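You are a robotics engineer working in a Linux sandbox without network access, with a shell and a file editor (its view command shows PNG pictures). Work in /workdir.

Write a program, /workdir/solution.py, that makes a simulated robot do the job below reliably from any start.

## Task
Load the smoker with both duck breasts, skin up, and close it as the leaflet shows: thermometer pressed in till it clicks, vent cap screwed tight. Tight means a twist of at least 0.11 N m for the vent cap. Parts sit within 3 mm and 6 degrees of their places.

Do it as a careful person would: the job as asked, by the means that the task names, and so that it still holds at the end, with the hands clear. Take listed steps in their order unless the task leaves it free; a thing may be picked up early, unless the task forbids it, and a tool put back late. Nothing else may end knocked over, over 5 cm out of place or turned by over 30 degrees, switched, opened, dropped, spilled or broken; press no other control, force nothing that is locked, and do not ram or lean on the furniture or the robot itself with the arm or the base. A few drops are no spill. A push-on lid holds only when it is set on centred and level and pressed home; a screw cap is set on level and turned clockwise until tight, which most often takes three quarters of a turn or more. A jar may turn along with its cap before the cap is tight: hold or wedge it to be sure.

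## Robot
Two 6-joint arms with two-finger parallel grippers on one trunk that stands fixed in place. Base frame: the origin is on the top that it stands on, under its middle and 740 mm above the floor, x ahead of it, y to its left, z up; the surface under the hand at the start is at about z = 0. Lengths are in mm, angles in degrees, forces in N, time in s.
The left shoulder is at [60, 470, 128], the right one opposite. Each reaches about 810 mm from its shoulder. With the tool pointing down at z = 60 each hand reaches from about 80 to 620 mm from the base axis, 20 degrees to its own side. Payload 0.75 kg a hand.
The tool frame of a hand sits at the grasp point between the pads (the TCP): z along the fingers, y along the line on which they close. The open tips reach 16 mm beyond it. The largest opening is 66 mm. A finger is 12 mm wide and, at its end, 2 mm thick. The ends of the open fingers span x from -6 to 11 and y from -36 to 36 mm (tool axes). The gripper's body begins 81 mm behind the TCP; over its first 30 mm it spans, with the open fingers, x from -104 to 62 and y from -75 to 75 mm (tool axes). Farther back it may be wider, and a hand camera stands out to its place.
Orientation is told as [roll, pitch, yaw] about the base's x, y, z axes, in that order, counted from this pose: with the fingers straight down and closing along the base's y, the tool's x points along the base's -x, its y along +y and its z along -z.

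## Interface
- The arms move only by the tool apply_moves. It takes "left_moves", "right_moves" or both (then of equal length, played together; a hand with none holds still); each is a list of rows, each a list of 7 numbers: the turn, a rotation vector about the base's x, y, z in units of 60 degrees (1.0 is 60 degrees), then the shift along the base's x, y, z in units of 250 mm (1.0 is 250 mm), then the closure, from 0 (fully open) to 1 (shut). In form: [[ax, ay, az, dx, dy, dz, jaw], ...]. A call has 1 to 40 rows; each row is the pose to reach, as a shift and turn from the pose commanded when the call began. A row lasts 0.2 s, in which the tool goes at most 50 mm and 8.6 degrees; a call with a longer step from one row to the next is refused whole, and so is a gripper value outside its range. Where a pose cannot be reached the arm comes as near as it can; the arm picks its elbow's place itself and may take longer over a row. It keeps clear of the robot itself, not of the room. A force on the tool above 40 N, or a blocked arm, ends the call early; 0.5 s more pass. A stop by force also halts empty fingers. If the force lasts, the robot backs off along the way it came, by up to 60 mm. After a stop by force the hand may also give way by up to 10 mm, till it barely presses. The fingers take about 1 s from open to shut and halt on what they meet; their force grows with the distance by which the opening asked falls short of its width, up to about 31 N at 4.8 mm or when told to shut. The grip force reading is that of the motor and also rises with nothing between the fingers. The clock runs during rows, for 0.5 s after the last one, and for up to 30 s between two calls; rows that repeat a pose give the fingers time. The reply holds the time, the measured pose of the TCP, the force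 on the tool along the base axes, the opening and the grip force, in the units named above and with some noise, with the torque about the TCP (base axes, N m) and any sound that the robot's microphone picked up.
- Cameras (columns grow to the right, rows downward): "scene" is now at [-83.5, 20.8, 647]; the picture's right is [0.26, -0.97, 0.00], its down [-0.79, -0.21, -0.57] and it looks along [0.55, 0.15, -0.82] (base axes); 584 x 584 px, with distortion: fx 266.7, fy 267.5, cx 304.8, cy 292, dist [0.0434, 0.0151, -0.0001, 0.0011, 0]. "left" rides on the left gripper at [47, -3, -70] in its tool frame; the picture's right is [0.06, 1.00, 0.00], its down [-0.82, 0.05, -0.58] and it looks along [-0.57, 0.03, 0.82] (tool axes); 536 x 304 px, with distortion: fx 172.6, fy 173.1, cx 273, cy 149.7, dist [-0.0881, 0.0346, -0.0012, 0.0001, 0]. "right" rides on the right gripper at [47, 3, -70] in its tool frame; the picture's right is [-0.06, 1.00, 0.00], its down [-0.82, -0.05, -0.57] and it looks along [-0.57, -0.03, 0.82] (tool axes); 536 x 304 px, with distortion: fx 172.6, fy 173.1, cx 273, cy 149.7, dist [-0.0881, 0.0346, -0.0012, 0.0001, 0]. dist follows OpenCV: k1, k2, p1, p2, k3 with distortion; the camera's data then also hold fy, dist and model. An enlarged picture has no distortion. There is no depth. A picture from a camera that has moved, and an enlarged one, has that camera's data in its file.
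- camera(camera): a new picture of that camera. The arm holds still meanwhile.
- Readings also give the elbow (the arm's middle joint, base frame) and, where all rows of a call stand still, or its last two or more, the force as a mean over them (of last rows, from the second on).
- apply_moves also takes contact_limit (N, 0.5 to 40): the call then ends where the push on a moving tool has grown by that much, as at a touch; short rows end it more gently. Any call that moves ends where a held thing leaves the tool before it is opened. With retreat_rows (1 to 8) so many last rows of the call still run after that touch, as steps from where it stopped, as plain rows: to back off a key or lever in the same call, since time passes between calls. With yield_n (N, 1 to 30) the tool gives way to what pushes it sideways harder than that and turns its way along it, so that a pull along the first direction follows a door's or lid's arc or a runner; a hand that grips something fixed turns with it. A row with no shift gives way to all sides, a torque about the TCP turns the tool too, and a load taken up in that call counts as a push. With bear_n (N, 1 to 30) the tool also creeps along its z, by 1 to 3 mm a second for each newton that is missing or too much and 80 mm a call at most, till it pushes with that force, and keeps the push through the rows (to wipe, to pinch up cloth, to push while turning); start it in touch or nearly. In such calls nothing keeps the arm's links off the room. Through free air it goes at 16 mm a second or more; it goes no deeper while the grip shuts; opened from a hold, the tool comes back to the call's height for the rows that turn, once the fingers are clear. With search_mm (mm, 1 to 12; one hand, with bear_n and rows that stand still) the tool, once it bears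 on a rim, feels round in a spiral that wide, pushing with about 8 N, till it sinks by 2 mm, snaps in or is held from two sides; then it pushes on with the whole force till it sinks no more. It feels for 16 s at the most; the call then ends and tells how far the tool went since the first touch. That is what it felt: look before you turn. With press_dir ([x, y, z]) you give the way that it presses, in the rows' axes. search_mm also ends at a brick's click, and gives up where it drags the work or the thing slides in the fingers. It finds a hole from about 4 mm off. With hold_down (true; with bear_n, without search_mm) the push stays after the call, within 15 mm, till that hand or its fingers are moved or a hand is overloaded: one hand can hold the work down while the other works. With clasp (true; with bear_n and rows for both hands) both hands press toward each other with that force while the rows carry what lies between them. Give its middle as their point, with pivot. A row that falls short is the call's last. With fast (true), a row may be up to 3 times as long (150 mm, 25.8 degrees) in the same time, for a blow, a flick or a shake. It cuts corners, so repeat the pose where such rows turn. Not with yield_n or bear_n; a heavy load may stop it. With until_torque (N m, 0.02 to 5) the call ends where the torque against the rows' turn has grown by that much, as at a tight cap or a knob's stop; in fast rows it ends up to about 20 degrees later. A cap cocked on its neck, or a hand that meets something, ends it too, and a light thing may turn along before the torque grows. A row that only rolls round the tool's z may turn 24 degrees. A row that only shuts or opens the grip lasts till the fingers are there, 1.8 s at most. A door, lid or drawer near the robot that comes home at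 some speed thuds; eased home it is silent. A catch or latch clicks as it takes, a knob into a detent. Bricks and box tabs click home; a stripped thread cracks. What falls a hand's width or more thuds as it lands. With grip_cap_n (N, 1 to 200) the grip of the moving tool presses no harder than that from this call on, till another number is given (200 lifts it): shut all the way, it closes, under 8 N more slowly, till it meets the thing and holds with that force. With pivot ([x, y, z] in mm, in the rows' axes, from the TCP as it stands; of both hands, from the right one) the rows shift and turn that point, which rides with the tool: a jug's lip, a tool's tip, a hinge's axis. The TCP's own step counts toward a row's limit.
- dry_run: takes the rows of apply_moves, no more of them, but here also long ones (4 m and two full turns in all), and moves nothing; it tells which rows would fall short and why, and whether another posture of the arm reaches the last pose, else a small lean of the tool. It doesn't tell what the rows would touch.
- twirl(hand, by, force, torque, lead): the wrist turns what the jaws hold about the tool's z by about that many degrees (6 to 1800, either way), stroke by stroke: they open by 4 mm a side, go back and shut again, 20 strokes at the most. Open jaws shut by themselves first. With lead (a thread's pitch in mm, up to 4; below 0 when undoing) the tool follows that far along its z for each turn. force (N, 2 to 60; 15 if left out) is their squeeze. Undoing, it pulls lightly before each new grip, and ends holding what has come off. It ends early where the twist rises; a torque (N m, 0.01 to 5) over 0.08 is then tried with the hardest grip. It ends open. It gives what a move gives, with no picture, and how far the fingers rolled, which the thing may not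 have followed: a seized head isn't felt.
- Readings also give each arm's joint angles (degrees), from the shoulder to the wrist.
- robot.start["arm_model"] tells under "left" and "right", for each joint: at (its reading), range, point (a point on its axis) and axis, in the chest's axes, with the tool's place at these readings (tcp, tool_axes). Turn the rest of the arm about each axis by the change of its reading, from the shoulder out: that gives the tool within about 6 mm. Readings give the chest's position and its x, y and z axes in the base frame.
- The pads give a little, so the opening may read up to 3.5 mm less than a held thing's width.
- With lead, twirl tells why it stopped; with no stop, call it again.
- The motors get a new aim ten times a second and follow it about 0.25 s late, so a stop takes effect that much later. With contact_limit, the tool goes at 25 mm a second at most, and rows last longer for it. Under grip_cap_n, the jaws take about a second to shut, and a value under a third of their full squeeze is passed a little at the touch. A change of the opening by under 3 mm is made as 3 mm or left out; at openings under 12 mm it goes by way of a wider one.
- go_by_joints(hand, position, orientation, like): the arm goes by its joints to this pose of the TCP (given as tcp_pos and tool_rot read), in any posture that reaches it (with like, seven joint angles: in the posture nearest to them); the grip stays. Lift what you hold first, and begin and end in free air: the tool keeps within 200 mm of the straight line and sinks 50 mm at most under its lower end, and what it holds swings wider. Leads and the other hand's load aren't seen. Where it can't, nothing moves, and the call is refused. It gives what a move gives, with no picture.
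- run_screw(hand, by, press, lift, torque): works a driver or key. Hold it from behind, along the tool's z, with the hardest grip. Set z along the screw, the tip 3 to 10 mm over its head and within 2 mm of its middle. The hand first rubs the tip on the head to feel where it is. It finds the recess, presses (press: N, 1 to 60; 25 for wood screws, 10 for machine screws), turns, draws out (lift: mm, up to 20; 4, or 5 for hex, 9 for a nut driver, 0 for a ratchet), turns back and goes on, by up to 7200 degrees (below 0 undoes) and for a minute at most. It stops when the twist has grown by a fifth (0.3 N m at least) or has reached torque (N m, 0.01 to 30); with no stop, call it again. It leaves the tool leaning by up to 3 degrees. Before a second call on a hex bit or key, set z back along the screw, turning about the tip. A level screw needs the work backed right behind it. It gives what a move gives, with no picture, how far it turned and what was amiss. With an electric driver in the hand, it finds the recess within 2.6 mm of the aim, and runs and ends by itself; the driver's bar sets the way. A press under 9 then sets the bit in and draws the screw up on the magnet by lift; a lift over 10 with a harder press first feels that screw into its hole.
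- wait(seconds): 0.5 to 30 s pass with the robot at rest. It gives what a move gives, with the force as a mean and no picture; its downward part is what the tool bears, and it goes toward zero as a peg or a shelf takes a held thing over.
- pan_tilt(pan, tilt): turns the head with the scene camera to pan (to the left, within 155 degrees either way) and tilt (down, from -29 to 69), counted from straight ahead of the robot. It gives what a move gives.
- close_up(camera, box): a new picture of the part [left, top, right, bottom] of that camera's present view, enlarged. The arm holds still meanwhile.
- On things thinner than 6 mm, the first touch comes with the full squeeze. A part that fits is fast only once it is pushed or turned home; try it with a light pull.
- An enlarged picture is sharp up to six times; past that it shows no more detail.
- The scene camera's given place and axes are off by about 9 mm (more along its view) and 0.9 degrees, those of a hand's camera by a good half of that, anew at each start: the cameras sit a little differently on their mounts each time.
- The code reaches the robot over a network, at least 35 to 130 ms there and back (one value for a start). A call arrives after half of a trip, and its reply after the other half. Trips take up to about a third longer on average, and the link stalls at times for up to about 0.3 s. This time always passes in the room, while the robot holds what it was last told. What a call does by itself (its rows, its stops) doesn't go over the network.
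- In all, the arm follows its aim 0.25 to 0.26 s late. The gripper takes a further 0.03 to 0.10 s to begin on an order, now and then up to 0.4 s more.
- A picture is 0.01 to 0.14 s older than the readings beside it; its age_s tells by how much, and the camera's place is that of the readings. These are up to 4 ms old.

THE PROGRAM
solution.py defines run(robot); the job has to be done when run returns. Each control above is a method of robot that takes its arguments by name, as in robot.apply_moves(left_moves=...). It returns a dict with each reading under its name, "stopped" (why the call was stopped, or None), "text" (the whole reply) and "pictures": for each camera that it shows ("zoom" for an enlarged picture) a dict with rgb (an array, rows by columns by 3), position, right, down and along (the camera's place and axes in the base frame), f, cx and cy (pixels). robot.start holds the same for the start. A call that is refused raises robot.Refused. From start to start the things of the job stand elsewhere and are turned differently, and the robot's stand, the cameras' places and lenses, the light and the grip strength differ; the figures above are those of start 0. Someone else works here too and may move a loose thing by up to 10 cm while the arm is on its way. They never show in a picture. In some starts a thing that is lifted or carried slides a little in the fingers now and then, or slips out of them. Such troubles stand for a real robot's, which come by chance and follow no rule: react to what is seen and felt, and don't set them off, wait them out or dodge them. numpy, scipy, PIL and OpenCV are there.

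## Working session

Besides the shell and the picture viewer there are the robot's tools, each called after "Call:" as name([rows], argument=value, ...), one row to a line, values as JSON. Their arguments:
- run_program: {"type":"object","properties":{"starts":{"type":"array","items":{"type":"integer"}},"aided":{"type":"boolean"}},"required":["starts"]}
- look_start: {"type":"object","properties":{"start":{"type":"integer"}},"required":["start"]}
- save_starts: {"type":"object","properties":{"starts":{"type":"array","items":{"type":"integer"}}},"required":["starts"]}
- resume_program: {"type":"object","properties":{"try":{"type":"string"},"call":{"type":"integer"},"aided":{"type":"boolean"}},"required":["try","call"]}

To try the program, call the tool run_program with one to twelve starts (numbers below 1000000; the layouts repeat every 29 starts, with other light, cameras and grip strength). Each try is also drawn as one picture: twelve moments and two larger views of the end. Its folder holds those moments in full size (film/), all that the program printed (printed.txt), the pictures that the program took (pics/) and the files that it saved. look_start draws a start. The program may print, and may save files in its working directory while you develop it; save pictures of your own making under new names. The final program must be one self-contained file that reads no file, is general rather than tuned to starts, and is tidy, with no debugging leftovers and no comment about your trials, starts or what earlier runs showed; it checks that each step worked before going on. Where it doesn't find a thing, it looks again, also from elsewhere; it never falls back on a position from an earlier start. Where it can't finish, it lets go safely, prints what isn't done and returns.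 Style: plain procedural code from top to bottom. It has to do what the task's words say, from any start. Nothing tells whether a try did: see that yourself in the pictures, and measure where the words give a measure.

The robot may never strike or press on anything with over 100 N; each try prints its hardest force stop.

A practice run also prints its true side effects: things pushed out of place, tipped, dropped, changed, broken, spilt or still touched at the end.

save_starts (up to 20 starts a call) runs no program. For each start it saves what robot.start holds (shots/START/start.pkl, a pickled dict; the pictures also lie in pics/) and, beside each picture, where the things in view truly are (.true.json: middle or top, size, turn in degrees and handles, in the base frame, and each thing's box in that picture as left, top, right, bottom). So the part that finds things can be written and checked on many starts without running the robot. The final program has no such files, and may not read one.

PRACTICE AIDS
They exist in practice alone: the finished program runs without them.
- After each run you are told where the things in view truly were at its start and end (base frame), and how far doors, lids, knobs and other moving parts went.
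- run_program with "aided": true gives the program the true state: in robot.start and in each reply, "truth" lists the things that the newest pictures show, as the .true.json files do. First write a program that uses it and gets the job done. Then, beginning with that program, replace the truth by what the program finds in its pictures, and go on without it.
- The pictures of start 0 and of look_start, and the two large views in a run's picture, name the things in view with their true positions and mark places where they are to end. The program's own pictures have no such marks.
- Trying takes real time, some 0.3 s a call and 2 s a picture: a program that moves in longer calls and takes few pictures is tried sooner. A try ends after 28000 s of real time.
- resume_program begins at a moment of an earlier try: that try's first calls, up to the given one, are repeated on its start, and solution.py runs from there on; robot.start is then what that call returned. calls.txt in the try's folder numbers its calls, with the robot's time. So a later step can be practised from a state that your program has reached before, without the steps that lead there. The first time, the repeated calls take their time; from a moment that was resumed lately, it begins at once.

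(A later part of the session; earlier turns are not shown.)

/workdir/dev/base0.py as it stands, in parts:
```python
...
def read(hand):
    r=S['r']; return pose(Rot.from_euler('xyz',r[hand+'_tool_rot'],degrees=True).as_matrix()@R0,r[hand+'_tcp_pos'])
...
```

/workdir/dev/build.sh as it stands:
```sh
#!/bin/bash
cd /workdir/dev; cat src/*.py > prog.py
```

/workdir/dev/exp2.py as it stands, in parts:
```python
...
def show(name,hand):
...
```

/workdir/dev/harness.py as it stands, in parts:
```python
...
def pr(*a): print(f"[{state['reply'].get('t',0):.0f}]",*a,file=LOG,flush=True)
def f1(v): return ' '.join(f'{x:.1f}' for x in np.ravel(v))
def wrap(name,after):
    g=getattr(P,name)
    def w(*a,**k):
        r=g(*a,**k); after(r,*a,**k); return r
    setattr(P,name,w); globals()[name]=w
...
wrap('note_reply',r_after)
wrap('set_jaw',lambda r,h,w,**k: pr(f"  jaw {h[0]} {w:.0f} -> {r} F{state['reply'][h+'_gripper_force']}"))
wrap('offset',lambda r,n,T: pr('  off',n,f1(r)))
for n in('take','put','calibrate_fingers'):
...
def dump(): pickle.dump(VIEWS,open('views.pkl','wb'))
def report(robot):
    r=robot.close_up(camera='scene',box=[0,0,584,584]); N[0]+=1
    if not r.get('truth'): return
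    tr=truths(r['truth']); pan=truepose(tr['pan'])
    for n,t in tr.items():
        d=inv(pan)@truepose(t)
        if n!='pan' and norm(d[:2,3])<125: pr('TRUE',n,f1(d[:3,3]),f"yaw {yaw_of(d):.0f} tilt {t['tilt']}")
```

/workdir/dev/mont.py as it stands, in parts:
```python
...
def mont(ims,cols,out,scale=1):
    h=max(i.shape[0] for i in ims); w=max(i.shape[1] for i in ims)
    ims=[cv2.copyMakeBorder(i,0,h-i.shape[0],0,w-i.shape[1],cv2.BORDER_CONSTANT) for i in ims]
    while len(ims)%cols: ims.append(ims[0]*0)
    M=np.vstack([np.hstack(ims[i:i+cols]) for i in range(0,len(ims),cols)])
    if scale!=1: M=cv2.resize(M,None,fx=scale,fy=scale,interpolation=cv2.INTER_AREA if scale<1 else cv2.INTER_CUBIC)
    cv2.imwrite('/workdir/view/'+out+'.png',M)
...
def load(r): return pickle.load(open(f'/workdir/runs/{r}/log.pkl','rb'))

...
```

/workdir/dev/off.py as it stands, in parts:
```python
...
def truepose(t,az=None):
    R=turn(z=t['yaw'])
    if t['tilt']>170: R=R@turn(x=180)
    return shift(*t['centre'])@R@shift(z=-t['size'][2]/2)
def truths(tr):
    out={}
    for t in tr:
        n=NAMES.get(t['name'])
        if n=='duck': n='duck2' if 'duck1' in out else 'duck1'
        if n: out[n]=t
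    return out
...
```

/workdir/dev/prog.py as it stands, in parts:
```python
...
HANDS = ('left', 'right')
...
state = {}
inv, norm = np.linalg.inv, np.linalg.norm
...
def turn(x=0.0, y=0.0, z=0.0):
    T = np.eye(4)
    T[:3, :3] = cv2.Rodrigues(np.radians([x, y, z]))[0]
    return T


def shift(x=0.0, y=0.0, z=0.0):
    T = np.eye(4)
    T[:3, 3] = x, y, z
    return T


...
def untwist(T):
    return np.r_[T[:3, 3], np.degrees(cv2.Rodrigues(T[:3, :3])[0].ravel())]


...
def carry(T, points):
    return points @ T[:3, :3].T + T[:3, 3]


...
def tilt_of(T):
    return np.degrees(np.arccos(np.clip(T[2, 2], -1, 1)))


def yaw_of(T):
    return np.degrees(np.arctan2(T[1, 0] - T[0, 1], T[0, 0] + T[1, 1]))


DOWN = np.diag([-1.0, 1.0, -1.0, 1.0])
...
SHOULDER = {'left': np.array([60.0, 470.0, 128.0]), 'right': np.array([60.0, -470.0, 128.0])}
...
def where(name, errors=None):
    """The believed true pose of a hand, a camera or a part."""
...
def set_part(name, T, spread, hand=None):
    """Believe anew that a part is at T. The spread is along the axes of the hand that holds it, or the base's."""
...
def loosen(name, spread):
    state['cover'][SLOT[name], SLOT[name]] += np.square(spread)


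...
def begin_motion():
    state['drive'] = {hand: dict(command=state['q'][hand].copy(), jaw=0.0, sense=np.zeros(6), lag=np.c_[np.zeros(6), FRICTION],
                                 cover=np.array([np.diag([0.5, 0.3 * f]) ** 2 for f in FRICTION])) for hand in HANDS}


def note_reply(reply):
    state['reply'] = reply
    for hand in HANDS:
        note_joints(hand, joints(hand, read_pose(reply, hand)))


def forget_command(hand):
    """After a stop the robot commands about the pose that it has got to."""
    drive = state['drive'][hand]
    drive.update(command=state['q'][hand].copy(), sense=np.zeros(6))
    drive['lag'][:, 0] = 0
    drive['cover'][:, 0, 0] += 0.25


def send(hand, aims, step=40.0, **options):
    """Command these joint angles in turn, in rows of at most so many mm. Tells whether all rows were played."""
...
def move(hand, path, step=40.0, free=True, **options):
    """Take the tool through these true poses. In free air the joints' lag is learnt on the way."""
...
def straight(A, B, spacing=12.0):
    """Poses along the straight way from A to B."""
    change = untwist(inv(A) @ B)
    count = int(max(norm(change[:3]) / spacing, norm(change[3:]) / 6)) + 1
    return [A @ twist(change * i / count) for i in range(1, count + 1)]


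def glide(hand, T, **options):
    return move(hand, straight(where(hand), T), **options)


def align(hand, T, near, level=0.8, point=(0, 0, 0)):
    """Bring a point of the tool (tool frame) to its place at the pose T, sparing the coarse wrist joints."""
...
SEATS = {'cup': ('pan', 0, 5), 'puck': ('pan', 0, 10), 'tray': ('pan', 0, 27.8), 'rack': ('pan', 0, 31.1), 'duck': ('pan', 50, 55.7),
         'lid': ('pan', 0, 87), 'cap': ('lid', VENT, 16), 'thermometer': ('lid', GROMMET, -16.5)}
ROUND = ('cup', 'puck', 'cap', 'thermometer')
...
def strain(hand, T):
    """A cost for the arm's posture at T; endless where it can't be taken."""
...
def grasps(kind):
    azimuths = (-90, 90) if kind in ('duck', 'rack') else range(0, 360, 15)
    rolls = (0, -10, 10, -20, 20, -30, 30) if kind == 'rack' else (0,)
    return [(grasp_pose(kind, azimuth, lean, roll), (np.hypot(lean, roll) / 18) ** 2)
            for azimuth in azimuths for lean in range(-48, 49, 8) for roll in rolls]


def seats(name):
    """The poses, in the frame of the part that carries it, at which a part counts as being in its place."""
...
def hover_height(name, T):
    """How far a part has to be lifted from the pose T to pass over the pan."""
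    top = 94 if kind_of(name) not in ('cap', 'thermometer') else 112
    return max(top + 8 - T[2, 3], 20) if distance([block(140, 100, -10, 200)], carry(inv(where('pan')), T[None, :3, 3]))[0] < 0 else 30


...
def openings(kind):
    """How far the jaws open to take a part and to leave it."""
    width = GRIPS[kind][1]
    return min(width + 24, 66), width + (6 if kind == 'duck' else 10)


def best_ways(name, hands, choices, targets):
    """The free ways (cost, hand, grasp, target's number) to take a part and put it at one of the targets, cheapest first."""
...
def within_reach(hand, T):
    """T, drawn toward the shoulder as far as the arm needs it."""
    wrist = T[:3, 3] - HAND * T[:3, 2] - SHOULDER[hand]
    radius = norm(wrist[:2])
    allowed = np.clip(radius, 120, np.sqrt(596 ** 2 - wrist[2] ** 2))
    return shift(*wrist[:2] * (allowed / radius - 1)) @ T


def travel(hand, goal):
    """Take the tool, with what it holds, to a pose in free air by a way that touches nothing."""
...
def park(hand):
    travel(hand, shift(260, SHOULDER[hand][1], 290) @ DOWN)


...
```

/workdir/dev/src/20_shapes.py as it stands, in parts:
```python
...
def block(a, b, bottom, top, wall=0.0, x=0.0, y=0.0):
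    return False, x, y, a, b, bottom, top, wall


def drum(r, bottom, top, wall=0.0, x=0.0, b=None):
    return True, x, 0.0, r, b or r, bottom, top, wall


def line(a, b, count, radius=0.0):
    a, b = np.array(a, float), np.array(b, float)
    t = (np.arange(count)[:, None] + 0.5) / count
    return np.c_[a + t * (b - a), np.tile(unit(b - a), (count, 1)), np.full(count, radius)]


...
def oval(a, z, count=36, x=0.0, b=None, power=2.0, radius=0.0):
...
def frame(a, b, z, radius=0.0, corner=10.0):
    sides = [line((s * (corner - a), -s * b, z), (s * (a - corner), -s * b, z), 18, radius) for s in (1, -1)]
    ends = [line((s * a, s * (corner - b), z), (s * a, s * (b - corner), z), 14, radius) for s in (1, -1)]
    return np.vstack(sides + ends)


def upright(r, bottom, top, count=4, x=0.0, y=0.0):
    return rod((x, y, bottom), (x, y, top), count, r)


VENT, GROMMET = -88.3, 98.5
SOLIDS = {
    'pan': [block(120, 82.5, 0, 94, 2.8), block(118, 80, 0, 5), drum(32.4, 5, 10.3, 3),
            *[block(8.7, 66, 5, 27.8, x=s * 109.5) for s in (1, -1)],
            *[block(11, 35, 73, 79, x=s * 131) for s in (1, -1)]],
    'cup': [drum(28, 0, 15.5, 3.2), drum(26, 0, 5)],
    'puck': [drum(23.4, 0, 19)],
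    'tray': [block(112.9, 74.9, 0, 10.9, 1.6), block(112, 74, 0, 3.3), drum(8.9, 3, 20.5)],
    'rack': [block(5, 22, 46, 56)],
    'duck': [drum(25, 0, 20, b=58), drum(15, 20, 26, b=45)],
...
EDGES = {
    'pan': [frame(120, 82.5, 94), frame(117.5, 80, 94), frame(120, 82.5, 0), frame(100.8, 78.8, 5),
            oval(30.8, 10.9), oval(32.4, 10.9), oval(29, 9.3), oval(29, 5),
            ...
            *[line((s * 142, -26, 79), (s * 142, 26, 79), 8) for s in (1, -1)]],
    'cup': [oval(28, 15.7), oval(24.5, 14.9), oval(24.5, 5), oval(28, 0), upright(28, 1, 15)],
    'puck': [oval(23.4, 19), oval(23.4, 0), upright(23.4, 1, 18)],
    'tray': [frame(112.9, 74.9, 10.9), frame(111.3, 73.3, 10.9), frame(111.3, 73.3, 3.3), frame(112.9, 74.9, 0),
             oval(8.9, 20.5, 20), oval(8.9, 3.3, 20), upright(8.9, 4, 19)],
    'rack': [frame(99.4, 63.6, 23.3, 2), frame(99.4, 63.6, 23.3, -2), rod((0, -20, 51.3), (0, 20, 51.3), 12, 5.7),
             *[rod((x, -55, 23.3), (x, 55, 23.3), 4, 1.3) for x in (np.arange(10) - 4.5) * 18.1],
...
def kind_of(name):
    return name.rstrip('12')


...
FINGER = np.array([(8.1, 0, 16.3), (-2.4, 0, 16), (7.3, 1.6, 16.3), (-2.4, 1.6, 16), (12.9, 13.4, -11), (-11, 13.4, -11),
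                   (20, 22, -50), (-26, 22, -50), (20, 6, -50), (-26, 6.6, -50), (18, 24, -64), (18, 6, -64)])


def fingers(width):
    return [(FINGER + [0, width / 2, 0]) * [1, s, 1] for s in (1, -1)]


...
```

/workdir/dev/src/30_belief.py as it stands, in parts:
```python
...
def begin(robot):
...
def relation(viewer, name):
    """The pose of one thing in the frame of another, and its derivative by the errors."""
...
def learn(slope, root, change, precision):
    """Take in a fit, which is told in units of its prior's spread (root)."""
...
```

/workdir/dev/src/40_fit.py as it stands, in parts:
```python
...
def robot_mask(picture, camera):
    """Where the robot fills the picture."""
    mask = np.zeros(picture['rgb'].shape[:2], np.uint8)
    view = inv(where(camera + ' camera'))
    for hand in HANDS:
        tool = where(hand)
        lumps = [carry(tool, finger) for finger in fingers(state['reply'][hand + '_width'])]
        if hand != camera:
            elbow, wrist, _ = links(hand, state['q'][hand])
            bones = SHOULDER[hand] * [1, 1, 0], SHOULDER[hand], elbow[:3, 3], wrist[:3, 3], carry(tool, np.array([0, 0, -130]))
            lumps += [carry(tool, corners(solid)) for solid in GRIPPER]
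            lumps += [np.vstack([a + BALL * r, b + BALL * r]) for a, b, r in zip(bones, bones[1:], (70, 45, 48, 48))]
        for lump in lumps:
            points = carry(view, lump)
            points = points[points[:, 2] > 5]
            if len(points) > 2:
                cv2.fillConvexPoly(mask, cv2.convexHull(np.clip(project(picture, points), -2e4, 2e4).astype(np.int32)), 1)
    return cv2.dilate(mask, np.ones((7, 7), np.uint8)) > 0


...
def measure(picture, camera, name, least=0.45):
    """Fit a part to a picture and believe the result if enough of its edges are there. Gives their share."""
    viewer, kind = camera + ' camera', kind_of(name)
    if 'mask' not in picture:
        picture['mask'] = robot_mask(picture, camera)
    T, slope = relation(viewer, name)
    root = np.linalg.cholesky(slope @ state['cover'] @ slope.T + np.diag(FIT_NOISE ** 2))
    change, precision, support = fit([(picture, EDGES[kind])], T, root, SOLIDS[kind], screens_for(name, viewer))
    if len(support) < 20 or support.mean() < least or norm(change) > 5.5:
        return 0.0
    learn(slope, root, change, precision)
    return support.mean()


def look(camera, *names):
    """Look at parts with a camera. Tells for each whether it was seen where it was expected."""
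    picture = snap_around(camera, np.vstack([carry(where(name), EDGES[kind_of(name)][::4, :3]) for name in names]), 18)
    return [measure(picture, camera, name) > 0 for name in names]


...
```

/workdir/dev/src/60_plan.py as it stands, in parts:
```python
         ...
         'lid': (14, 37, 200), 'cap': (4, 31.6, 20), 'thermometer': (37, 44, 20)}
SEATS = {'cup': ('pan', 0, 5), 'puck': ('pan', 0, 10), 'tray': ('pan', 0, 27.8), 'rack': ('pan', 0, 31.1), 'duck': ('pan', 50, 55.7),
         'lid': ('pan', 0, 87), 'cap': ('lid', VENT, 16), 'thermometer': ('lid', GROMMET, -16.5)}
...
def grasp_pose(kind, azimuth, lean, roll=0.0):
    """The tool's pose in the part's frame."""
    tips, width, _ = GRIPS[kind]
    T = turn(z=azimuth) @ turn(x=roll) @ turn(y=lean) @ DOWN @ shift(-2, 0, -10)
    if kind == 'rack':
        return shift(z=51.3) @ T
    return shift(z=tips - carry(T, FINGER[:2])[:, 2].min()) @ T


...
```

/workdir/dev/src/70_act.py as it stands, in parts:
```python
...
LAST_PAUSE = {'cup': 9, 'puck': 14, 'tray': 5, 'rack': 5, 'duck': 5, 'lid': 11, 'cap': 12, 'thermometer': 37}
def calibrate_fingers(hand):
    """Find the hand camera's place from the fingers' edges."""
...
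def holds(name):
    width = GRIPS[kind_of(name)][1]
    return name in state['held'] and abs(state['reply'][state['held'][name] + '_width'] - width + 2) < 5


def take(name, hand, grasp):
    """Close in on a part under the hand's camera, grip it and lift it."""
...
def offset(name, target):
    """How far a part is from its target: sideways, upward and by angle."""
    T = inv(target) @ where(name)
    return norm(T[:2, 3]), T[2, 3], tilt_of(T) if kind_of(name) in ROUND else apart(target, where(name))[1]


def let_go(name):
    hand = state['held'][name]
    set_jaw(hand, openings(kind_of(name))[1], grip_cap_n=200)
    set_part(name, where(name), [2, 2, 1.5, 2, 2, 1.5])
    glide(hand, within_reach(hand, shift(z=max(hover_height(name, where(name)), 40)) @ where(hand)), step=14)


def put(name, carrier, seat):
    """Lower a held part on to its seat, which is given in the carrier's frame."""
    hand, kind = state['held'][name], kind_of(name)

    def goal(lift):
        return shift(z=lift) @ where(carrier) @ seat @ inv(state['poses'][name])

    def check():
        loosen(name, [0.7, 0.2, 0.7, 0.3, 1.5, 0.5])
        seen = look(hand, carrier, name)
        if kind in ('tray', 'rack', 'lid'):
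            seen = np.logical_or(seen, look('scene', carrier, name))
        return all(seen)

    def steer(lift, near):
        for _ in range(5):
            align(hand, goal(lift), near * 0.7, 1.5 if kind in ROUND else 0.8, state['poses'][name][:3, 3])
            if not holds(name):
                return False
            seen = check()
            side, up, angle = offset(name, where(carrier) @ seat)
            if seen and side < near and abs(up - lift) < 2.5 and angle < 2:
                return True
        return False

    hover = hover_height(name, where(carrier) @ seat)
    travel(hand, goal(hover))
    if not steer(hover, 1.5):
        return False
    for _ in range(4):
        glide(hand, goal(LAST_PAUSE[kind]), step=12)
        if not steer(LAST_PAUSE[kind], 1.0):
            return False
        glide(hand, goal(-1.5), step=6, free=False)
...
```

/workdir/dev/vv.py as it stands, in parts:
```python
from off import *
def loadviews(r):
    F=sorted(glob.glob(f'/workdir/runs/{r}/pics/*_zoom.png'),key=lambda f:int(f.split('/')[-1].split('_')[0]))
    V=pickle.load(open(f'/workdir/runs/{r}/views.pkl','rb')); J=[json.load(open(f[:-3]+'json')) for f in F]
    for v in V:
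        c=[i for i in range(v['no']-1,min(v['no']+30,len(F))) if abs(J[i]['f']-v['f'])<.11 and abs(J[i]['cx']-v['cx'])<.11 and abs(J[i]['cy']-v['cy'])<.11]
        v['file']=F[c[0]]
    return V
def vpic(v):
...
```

View /workdir/view/a.png

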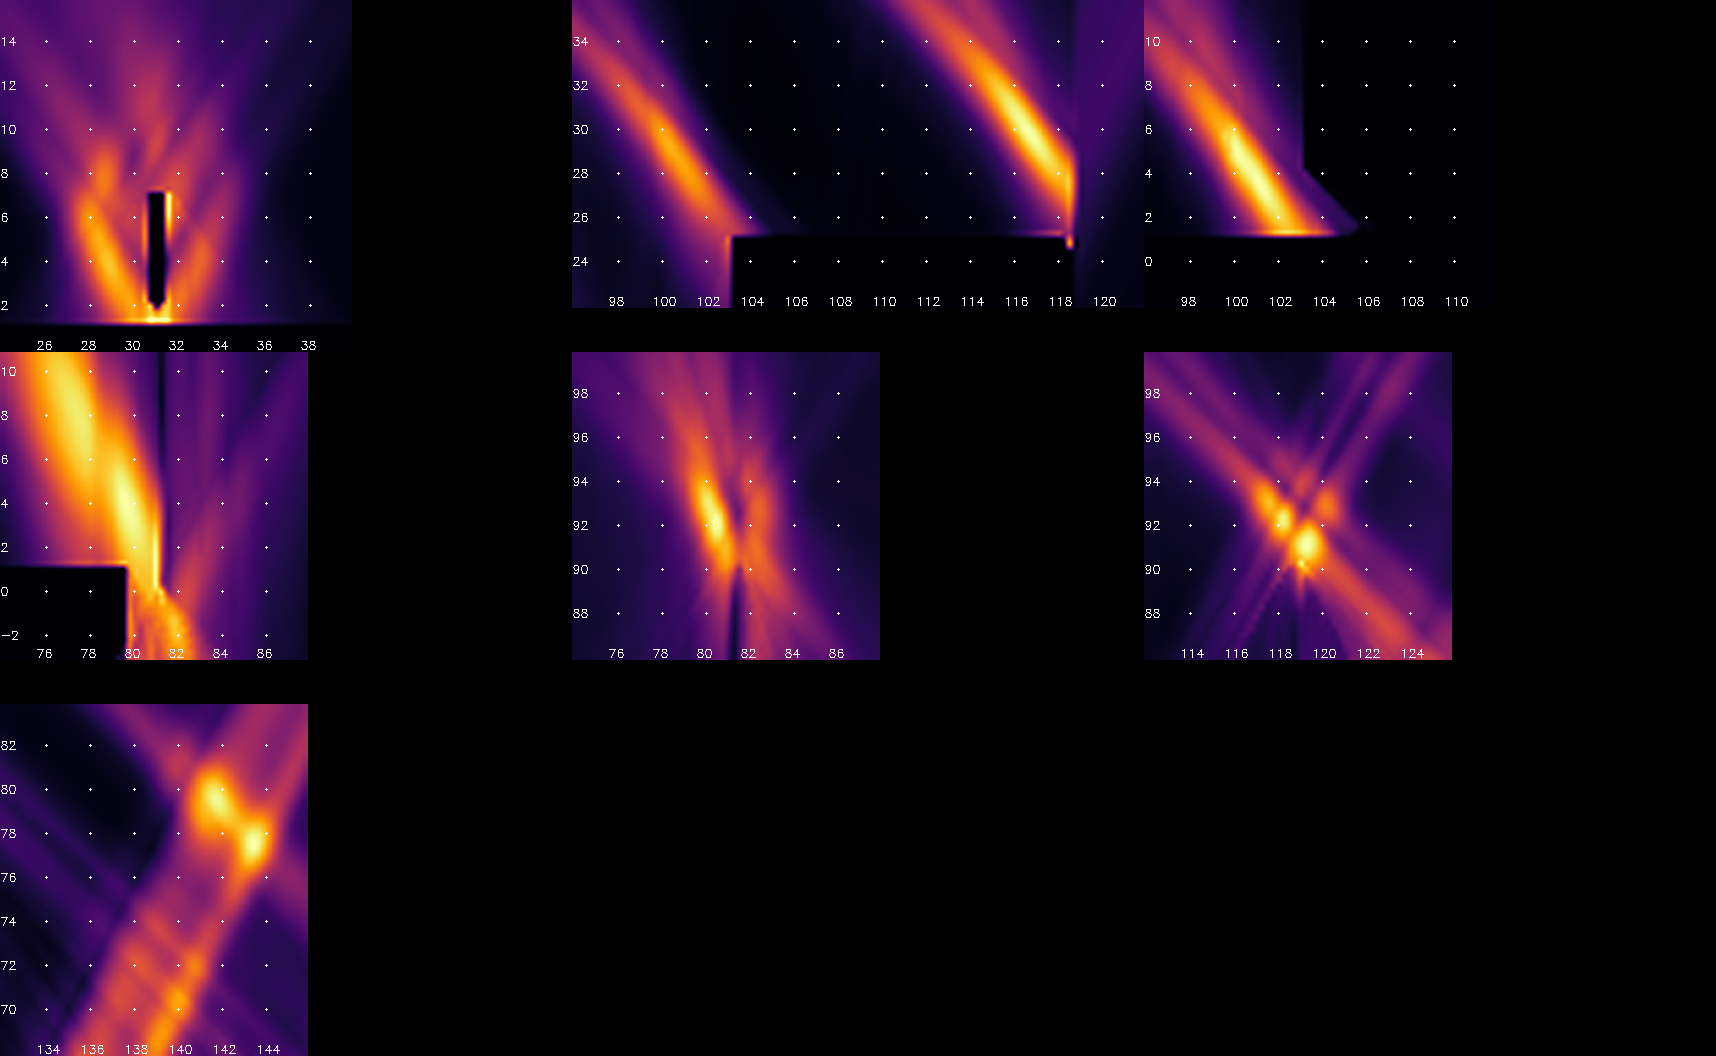

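```bash
cd /workdir/dev
python - <<'E'
s=open('src/20_shapes.py').read()
a=s.index("    'pan': [block(120"); b=s.index("    'cup': [drum")
s=s[:a]+"""    'pan': [block(119.8, 82.3, 0, 92.8, 2.4), block(118, 80, 0, 4), drum(33, 4, 9, 4.2),
            *[block(8.4, 79, 4, 30.2, x=s * 108.8) for s in (1, -1)],
            *[block(11, 35, 73, 79.3, x=s * 131) for s in (1, -1)]],
"""+s[b:]
a=s.index("    'tray': [block(112.9"); b=s.index("    'rack': [block")
s=s[:a]+"    'tray': [block(112.8, 75.1, 0, 11.5, 2.2), block(112, 74, 0, 3), drum(8.8, 3, 20)],\n"+s[b:]
a=s.index("    'pan': [frame(120"); b=s.index("    'cup': [oval")
s=s[:a]+"""    'pan': [bead(120, 82.5, 94, 1.3), frame(120, 82.5, 0), frame(100.4, 79.6, 4),
            oval(28.8, 4), oval(28.8, 8), oval(33, 4), oval(33, 10.5),
            *[line((s * x, -60, 30.2), (s * x, 60, 30.2), 14) for s in (1, -1) for x in (100.2, 116.7)],
            *[line((s * 142, -26, 79.3), (s * 142, 26, 79.3), 8) for s in (1, -1)]],
"""+s[b:]
a=s.index("    'tray': [frame(112.9"); b=s.index("    'rack': [frame")
s=s[:a]+"""    'tray': [bead(113, 75.3, 12.8, 1.3), frame(109.7, 72, 3.5), frame(112.6, 74.9, 0),
             oval(7.8, 20, 20, radius=1), oval(8.8, 3, 20), upright(8.8, 4, 19)],
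"""+s[b:]
s=s.replace("'rack': [frame(99.4, 63.6, 23.3, 2), frame(99.4, 63.6, 23.3, -2), ","'rack': [bead(101.4, 65.6, 25.3, 2), ")
s=s.replace("def upright(","""def bead(a, b, top, radius):
    return np.vstack([frame(a - radius, b - radius, top - radius, s * radius) for s in (1, -1)])


def upright(""")
open('src/20_shapes.py','w').write(s)
s=open('src/60_plan.py').read()
s=s.replace("""SEATS = {'cup': ('pan', 0, 5), 'puck': ('pan', 0, 10), 'tray': ('pan', 0, 27.8), 'rack': ('pan', 0, 31.1), 'duck': ('pan', 50, 55.7),""","""SEATS = {'cup': ('pan', 0, 4), 'puck': ('pan', 0, 9.2), 'tray': ('pan', 0, 30.3), 'rack': ('pan', 0, 33.3), 'duck': ('pan', 50, 58),""")
s=s.replace("DOWN @ shift(-2, 0, -10)","DOWN @ shift(0 if kind == 'cap' else -2, 0, -10)")
open('src/60_plan.py','w').write(s)
s=open('src/30_belief.py').read()
s=s.rstrip('\n')+'''


def assume_level(name, carrier, z):
    """Believe that a part rests level at this height on its carrier."""
    T, slope = relation(carrier, name)
    root = np.linalg.cholesky(slope @ state['cover'] @ slope.T + np.eye(6) * 1e-3)
    spread = np.array([1e3, 1e3, 0.4, 0.25, 0.25, 1e3])
    miss = untwist(inv(T) @ shift(*T[:2, 3], z) @ turn(z=yaw_of(T))) / spread
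    weight = root / spread[:, None]
    precision = np.eye(6) + weight.T @ weight
    learn(slope, root, np.linalg.solve(precision, weight.T @ miss), precision)


'''
open('src/30_belief.py','w').write(s)
s=open('src/40_fit.py').read()
s=s.replace("if len(support) < 20 or support.mean() < least","if len(support) < 10 or support.mean() < least + 4 / len(support) - 0.04")
open('src/40_fit.py','w').write(s)
E
./build.sh
cat > v_mask.py <<'E'
from vv import *
V=loadviews('012_start24'); ims=[]
st=pickle.load(open('../shots/24/start.pkl','rb')); begin(types.SimpleNamespace(start=st))
for no,w in((11,66),(32,45.3),(41,16.9),(55,0)):
    v=[v for v in V if v['no']==no][0]; p=vpic(v); im=(255*(p['rgb'][:,:,::-1]/255.)**.5).astype(np.uint8).copy()
    cv2.drawContours(im,cv2.findContours(p['mask'].astype(np.uint8),cv2.RETR_LIST,cv2.CHAIN_APPROX_NONE)[0],-1,(0,0,255),1); ims.append(im)
mont(ims,2,'a',1.3)
E
python v_mask.py
```

```text
(no output)
```

View /workdir/view/a.png

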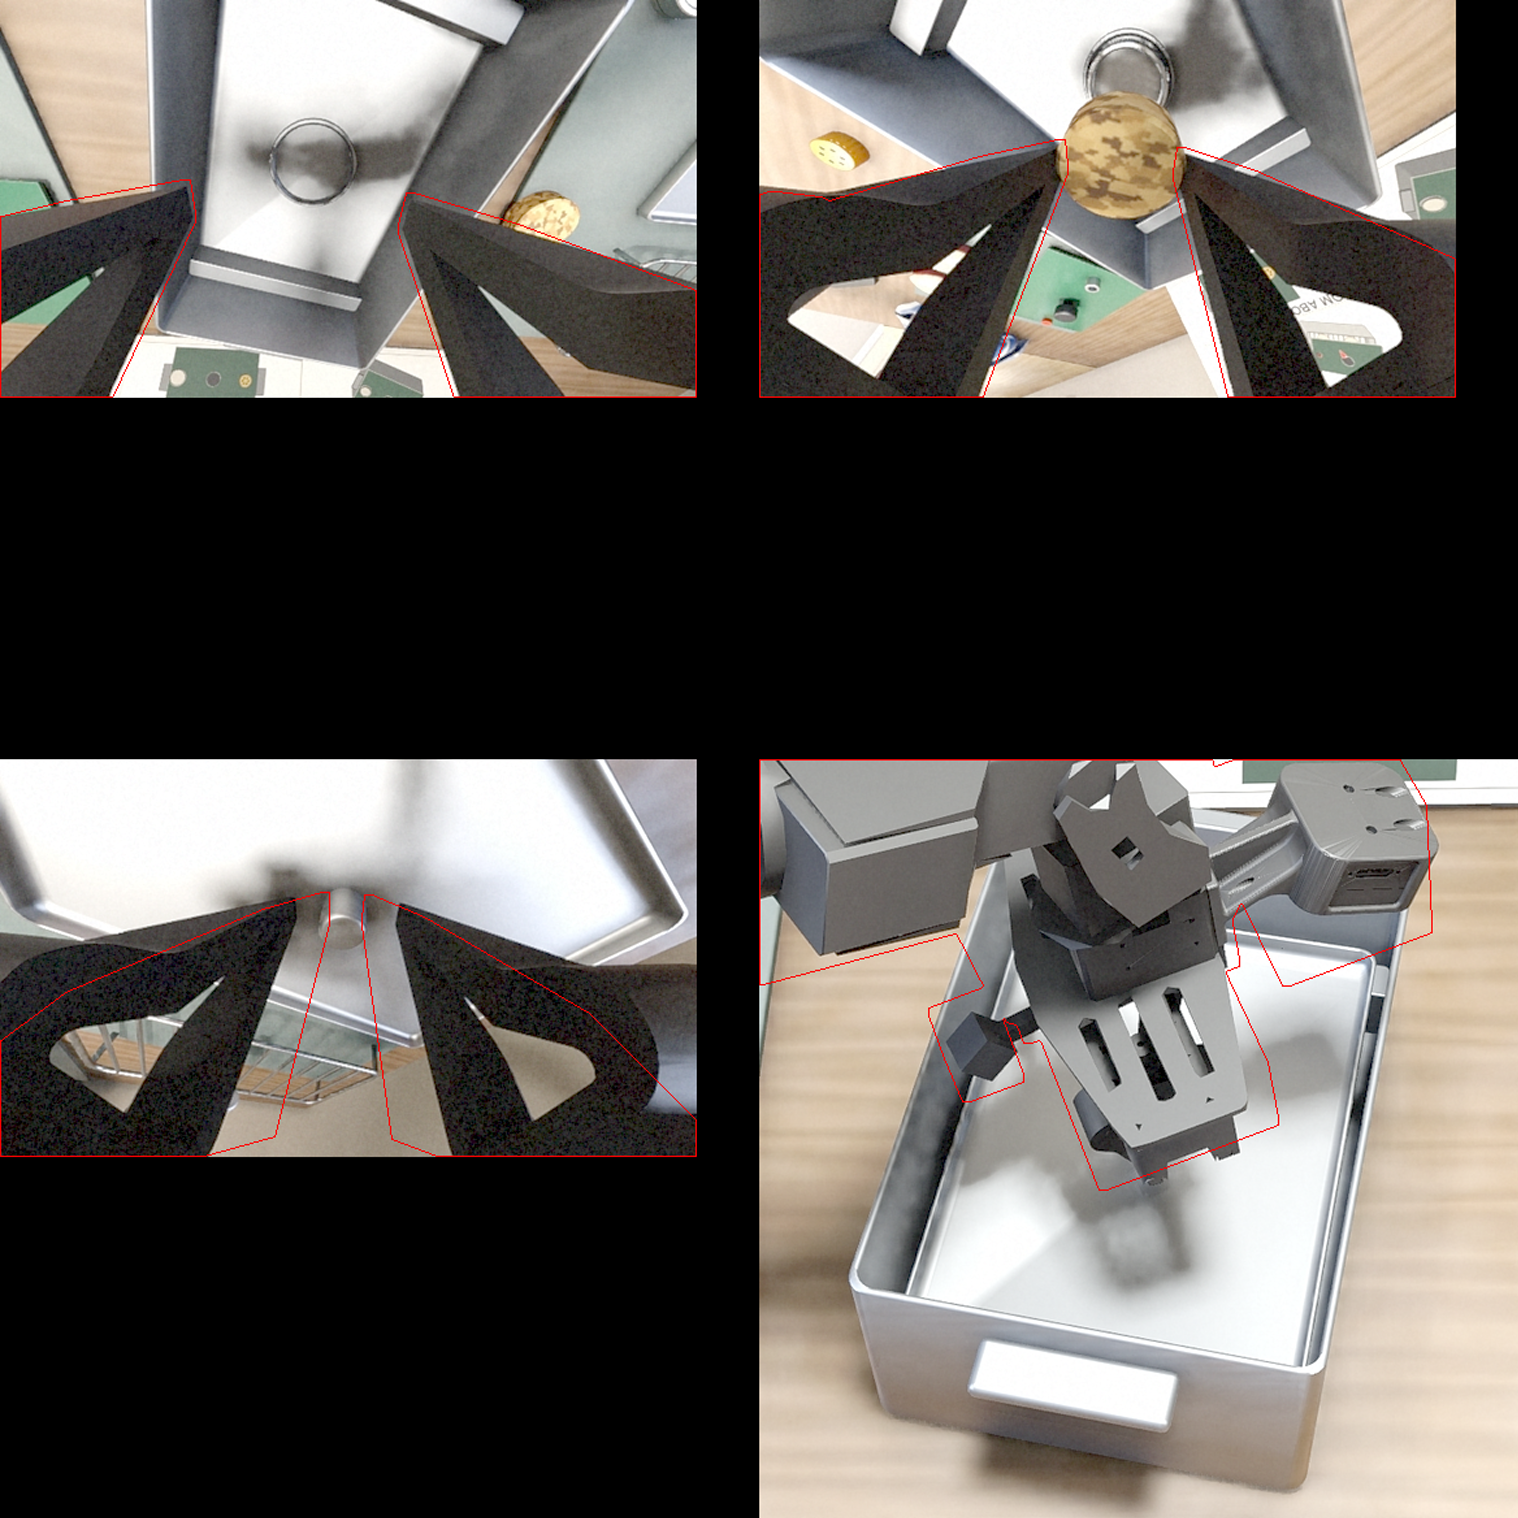

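```bash
cd /workdir/dev; python - <<'E'
s=open('src/40_fit.py').read()
s=s.replace("""        lumps = [carry(tool, finger) for finger in fingers(state['reply'][hand + '_width'])]
""","""        width = state['reply'][hand + '_width']
        lumps = [carry(tool, finger) for finger in fingers(width) + fingers(width, CARRIAGE)]
""")
open('src/40_fit.py','w').write(s)
s=open('src/20_shapes.py').read()
s=s.replace("""def fingers(width):
    return [(FINGER + [0, width / 2, 0]) * [1, s, 1] for s in (1, -1)]""","""def fingers(width, shape=FINGER):
    return [(shape + [0, width / 2, 0]) * [1, s, 1] for s in (1, -1)]""")
s=s.replace("(18, 24, -64), (18, 6, -64)])\n","(18, 24, -64), (18, 6, -64)])\nCARRIAGE = np.array([(30, 12, -45), (30, 60, -45), (0, 25, -55), (0, 60, -55)])\n")
open('src/20_shapes.py','w').write(s)
s=open('src/70_act.py').read()
a=s.index('def let_go')
s=s[:a]+'''def let_go(name):
    hand = state['held'][name]
    set_part(name, where(name), [1.5, 1.5, 1.5, 2, 2, 1.5])
    set_jaw(hand, openings(kind_of(name))[1], grip_cap_n=200)
    glide(hand, within_reach(hand, shift(z=max(hover_height(name, where(name)), 40)) @ where(hand)), step=14)


def put(name, carrier, seat):
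    """Lower a held part on to its seat, which is given in the carrier's frame."""
    hand, kind = state['held'][name], kind_of(name)

    def goal(lift):
        return shift(z=lift) @ where(carrier) @ seat @ inv(state['poses'][name])

    def check():
        loosen(name, [0.7, 0.2, 0.7, 0.3, 1.5, 0.5])
        seen = look(hand, carrier, name)
        if kind not in ('cup', 'puck'):
            seen = np.logical_or(seen, look('scene', carrier, name))
        return all(seen)

    def steer(lift, near):
        for _ in range(5):
            align(hand, goal(lift), near * 0.7, 1.5 if kind in ROUND else 0.8, state['poses'][name][:3, 3])
            if not holds(name):
                return False
            seen = check()
            side, up, angle = offset(name, where(carrier) @ seat)
            if seen and side < near and abs(up - lift) < 3.5 and angle < 2:
                return True
        return False

    hover = hover_height(name, where(carrier) @ seat)
    travel(hand, goal(hover))
    if not steer(hover, 1.5):
        return False
    for _ in range(4):
        glide(hand, goal(LAST_PAUSE[kind]), step=12)
        if not steer(LAST_PAUSE[kind], 1.0):
            return False
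        glide(hand, goal(-1.5), step=6, free=False)
        check()
        side, up, angle = offset(name, where(carrier) @ seat)
        if side < 1.6 and (up < 2.0 or kind in ('lid', 'cap', 'thermometer')):
            return True
    return False
'''
open('src/70_act.py','w').write(s)
s=open('harness.py').read()
s=s.replace("""wrap('set_jaw',lambda r,h,w,**k: pr(f"  jaw {h[0]} {w:.0f} -> {r} F{state['reply'][h+'_gripper_force']}"))""",
"""_sj=P.set_jaw
def set_jaw(h,w,**k):
    T=where(h); r=_sj(h,w,**k); pr(f"  jaw {h[0]} {w:.0f} -> {r} F{state['reply'][h+'_gripper_force']} moved {f1((where(h)-T)[:3,3])}"); return r
P.set_jaw=set_jaw""")
s=s.replace("""lambda r,n,T: pr('  off',n,f1(r)))""","""lambda r,n,T: pr('  off',n,f1(r),'xy',f1((inv(where('pan'))@where(n))[:2,3]),'F',state['reply'][state['held'][n]+'_wrist_force'] if n in state['held'] else ''))""")
open('harness.py','w').write(s)
E
./build.sh
cat > exp3.py <<'E'
from harness import *
from exp2 import show
import traceback
START=int(os.getcwd().split('start')[-1])
def refresh(robot,only=None):
    r=robot.close_up(camera='scene',box=[0,0,584,584]); N[0]+=1; tr=truths(r['truth'])
    for n,t in tr.items():
        if only and kind_of(n)!=kind_of(only) or n in state['fitted']: continue
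        set_part(n,truepose(t),[3,3,.3,.15,.15,2] if n=='pan' else [5,5,2,2,2,3])
def txt(r): pr('REPLY',' | '.join(l for l in r['text'].split('\n') if not l.startswith(('left_','chest','head','right_elbow','right_joint','truth')))[:700])
def run(robot):
  try:
    begin(robot); begin_motion()
    for h in HANDS: move(h,straight(where(h),shift(260,SHOULDER[h][1],290)@DOWN,40))
    for h in HANDS: calibrate_fingers(h)
    refresh(robot)
    pr(look('scene','pan')); c=where('pan')[:3,3]
    for h in HANDS:
        a=np.degrees(np.arctan2(*(c-SHOULDER[h])[1::-1]))
        for da,z in((0,200),(60,170)):
            travel(h,shift(c[0],c[1],z)@turn(z=a+da)@shift(x=-30)@DOWN); look(h,'pan')
        park(h)
    for n in (['tray','rack','duck1','duck2'] if (START//29)%2 else ['lid','cap','thermometer']):
      carrier=SEATS[kind_of(n)][0]
      for attempt in range(3):
        S=seats(n); TS=[where(carrier)@x for x in S]; ex=[0]*len(S)
        if n=='lid': ex=[min(strain('right',T@shift(VENT,0,45)@turn(z=a)@DOWN) for a in(0,90,-90)) for T in TS]
        G=grasps(kind_of(n))
        if n=='cap': G=[g for g in G if g[1]==0]
        w=best_ways(n,HANDS,G,list(zip(TS,ex)))
        if not w: pr('no way',n); break
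        c,h,g,k=w[0]; pr('WAY',n,h,c,tilt_of(g@DOWN))
        travel(h,where(n)@g@shift(z=-70))
        if not(look(h,n)[0] and take(n,h,g)):
            if n in state['held']: let_go(n)
            park(h); refresh(robot,n); continue
        if n in('lid','cap','thermometer','duck1'): show(n,h)
        ok=put(n,carrier,S[k])
        if n=='cap':
            for i in range(3):
                r=robot.twirl(hand=h,by=540,force=15,torque=0.16,lead=2.0); txt(r); note_reply(r); forget_command(h)
                set_part(n,where(carrier)@S[k],[1,1,2,1,1,1]); look(h,carrier,n); offset(n,where(carrier)@S[k])
                if 'twist' in r['text'] or 'tight' in r['text']: break
            state['held'][n]=h; state['poses'][n]=inv(where(h))@state['poses'][n]
        if n=='thermometer':
            for f in(8,16,30):
                send(h,[state['drive'][h]['command']]*8,bear_n=f); txt(state['reply']); forget_command(h); loosen(n,[1,1,3,1,1,1]); look(h,carrier,n); look('scene',carrier,n); offset(n,where(carrier)@S[k])
                if 'click' in state['reply']['text']: break
        let_go(n); state['fitted'].add(n); set_jaw(h,66); look(h,carrier,n); offset(n,where(carrier)@S[k])
        if n in('tray','rack','duck1','duck2'): assume_level(n,carrier,S[k][2,3]); loosen(n,[1,1,0,0,0,1]); look(h,carrier,n); offset(n,where(carrier)@S[k])
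        park(h); look('scene',carrier,n); offset(n,where(carrier)@S[k]); report(robot); break
  except Exception: pr(traceback.format_exc())
  dump()
E
cat ../solution.py; sed -i 's/exp2/exp3/' ../solution.py
```

```text
import sys; sys.path.insert(0,'/workdir/dev')
from exp2 import run
```

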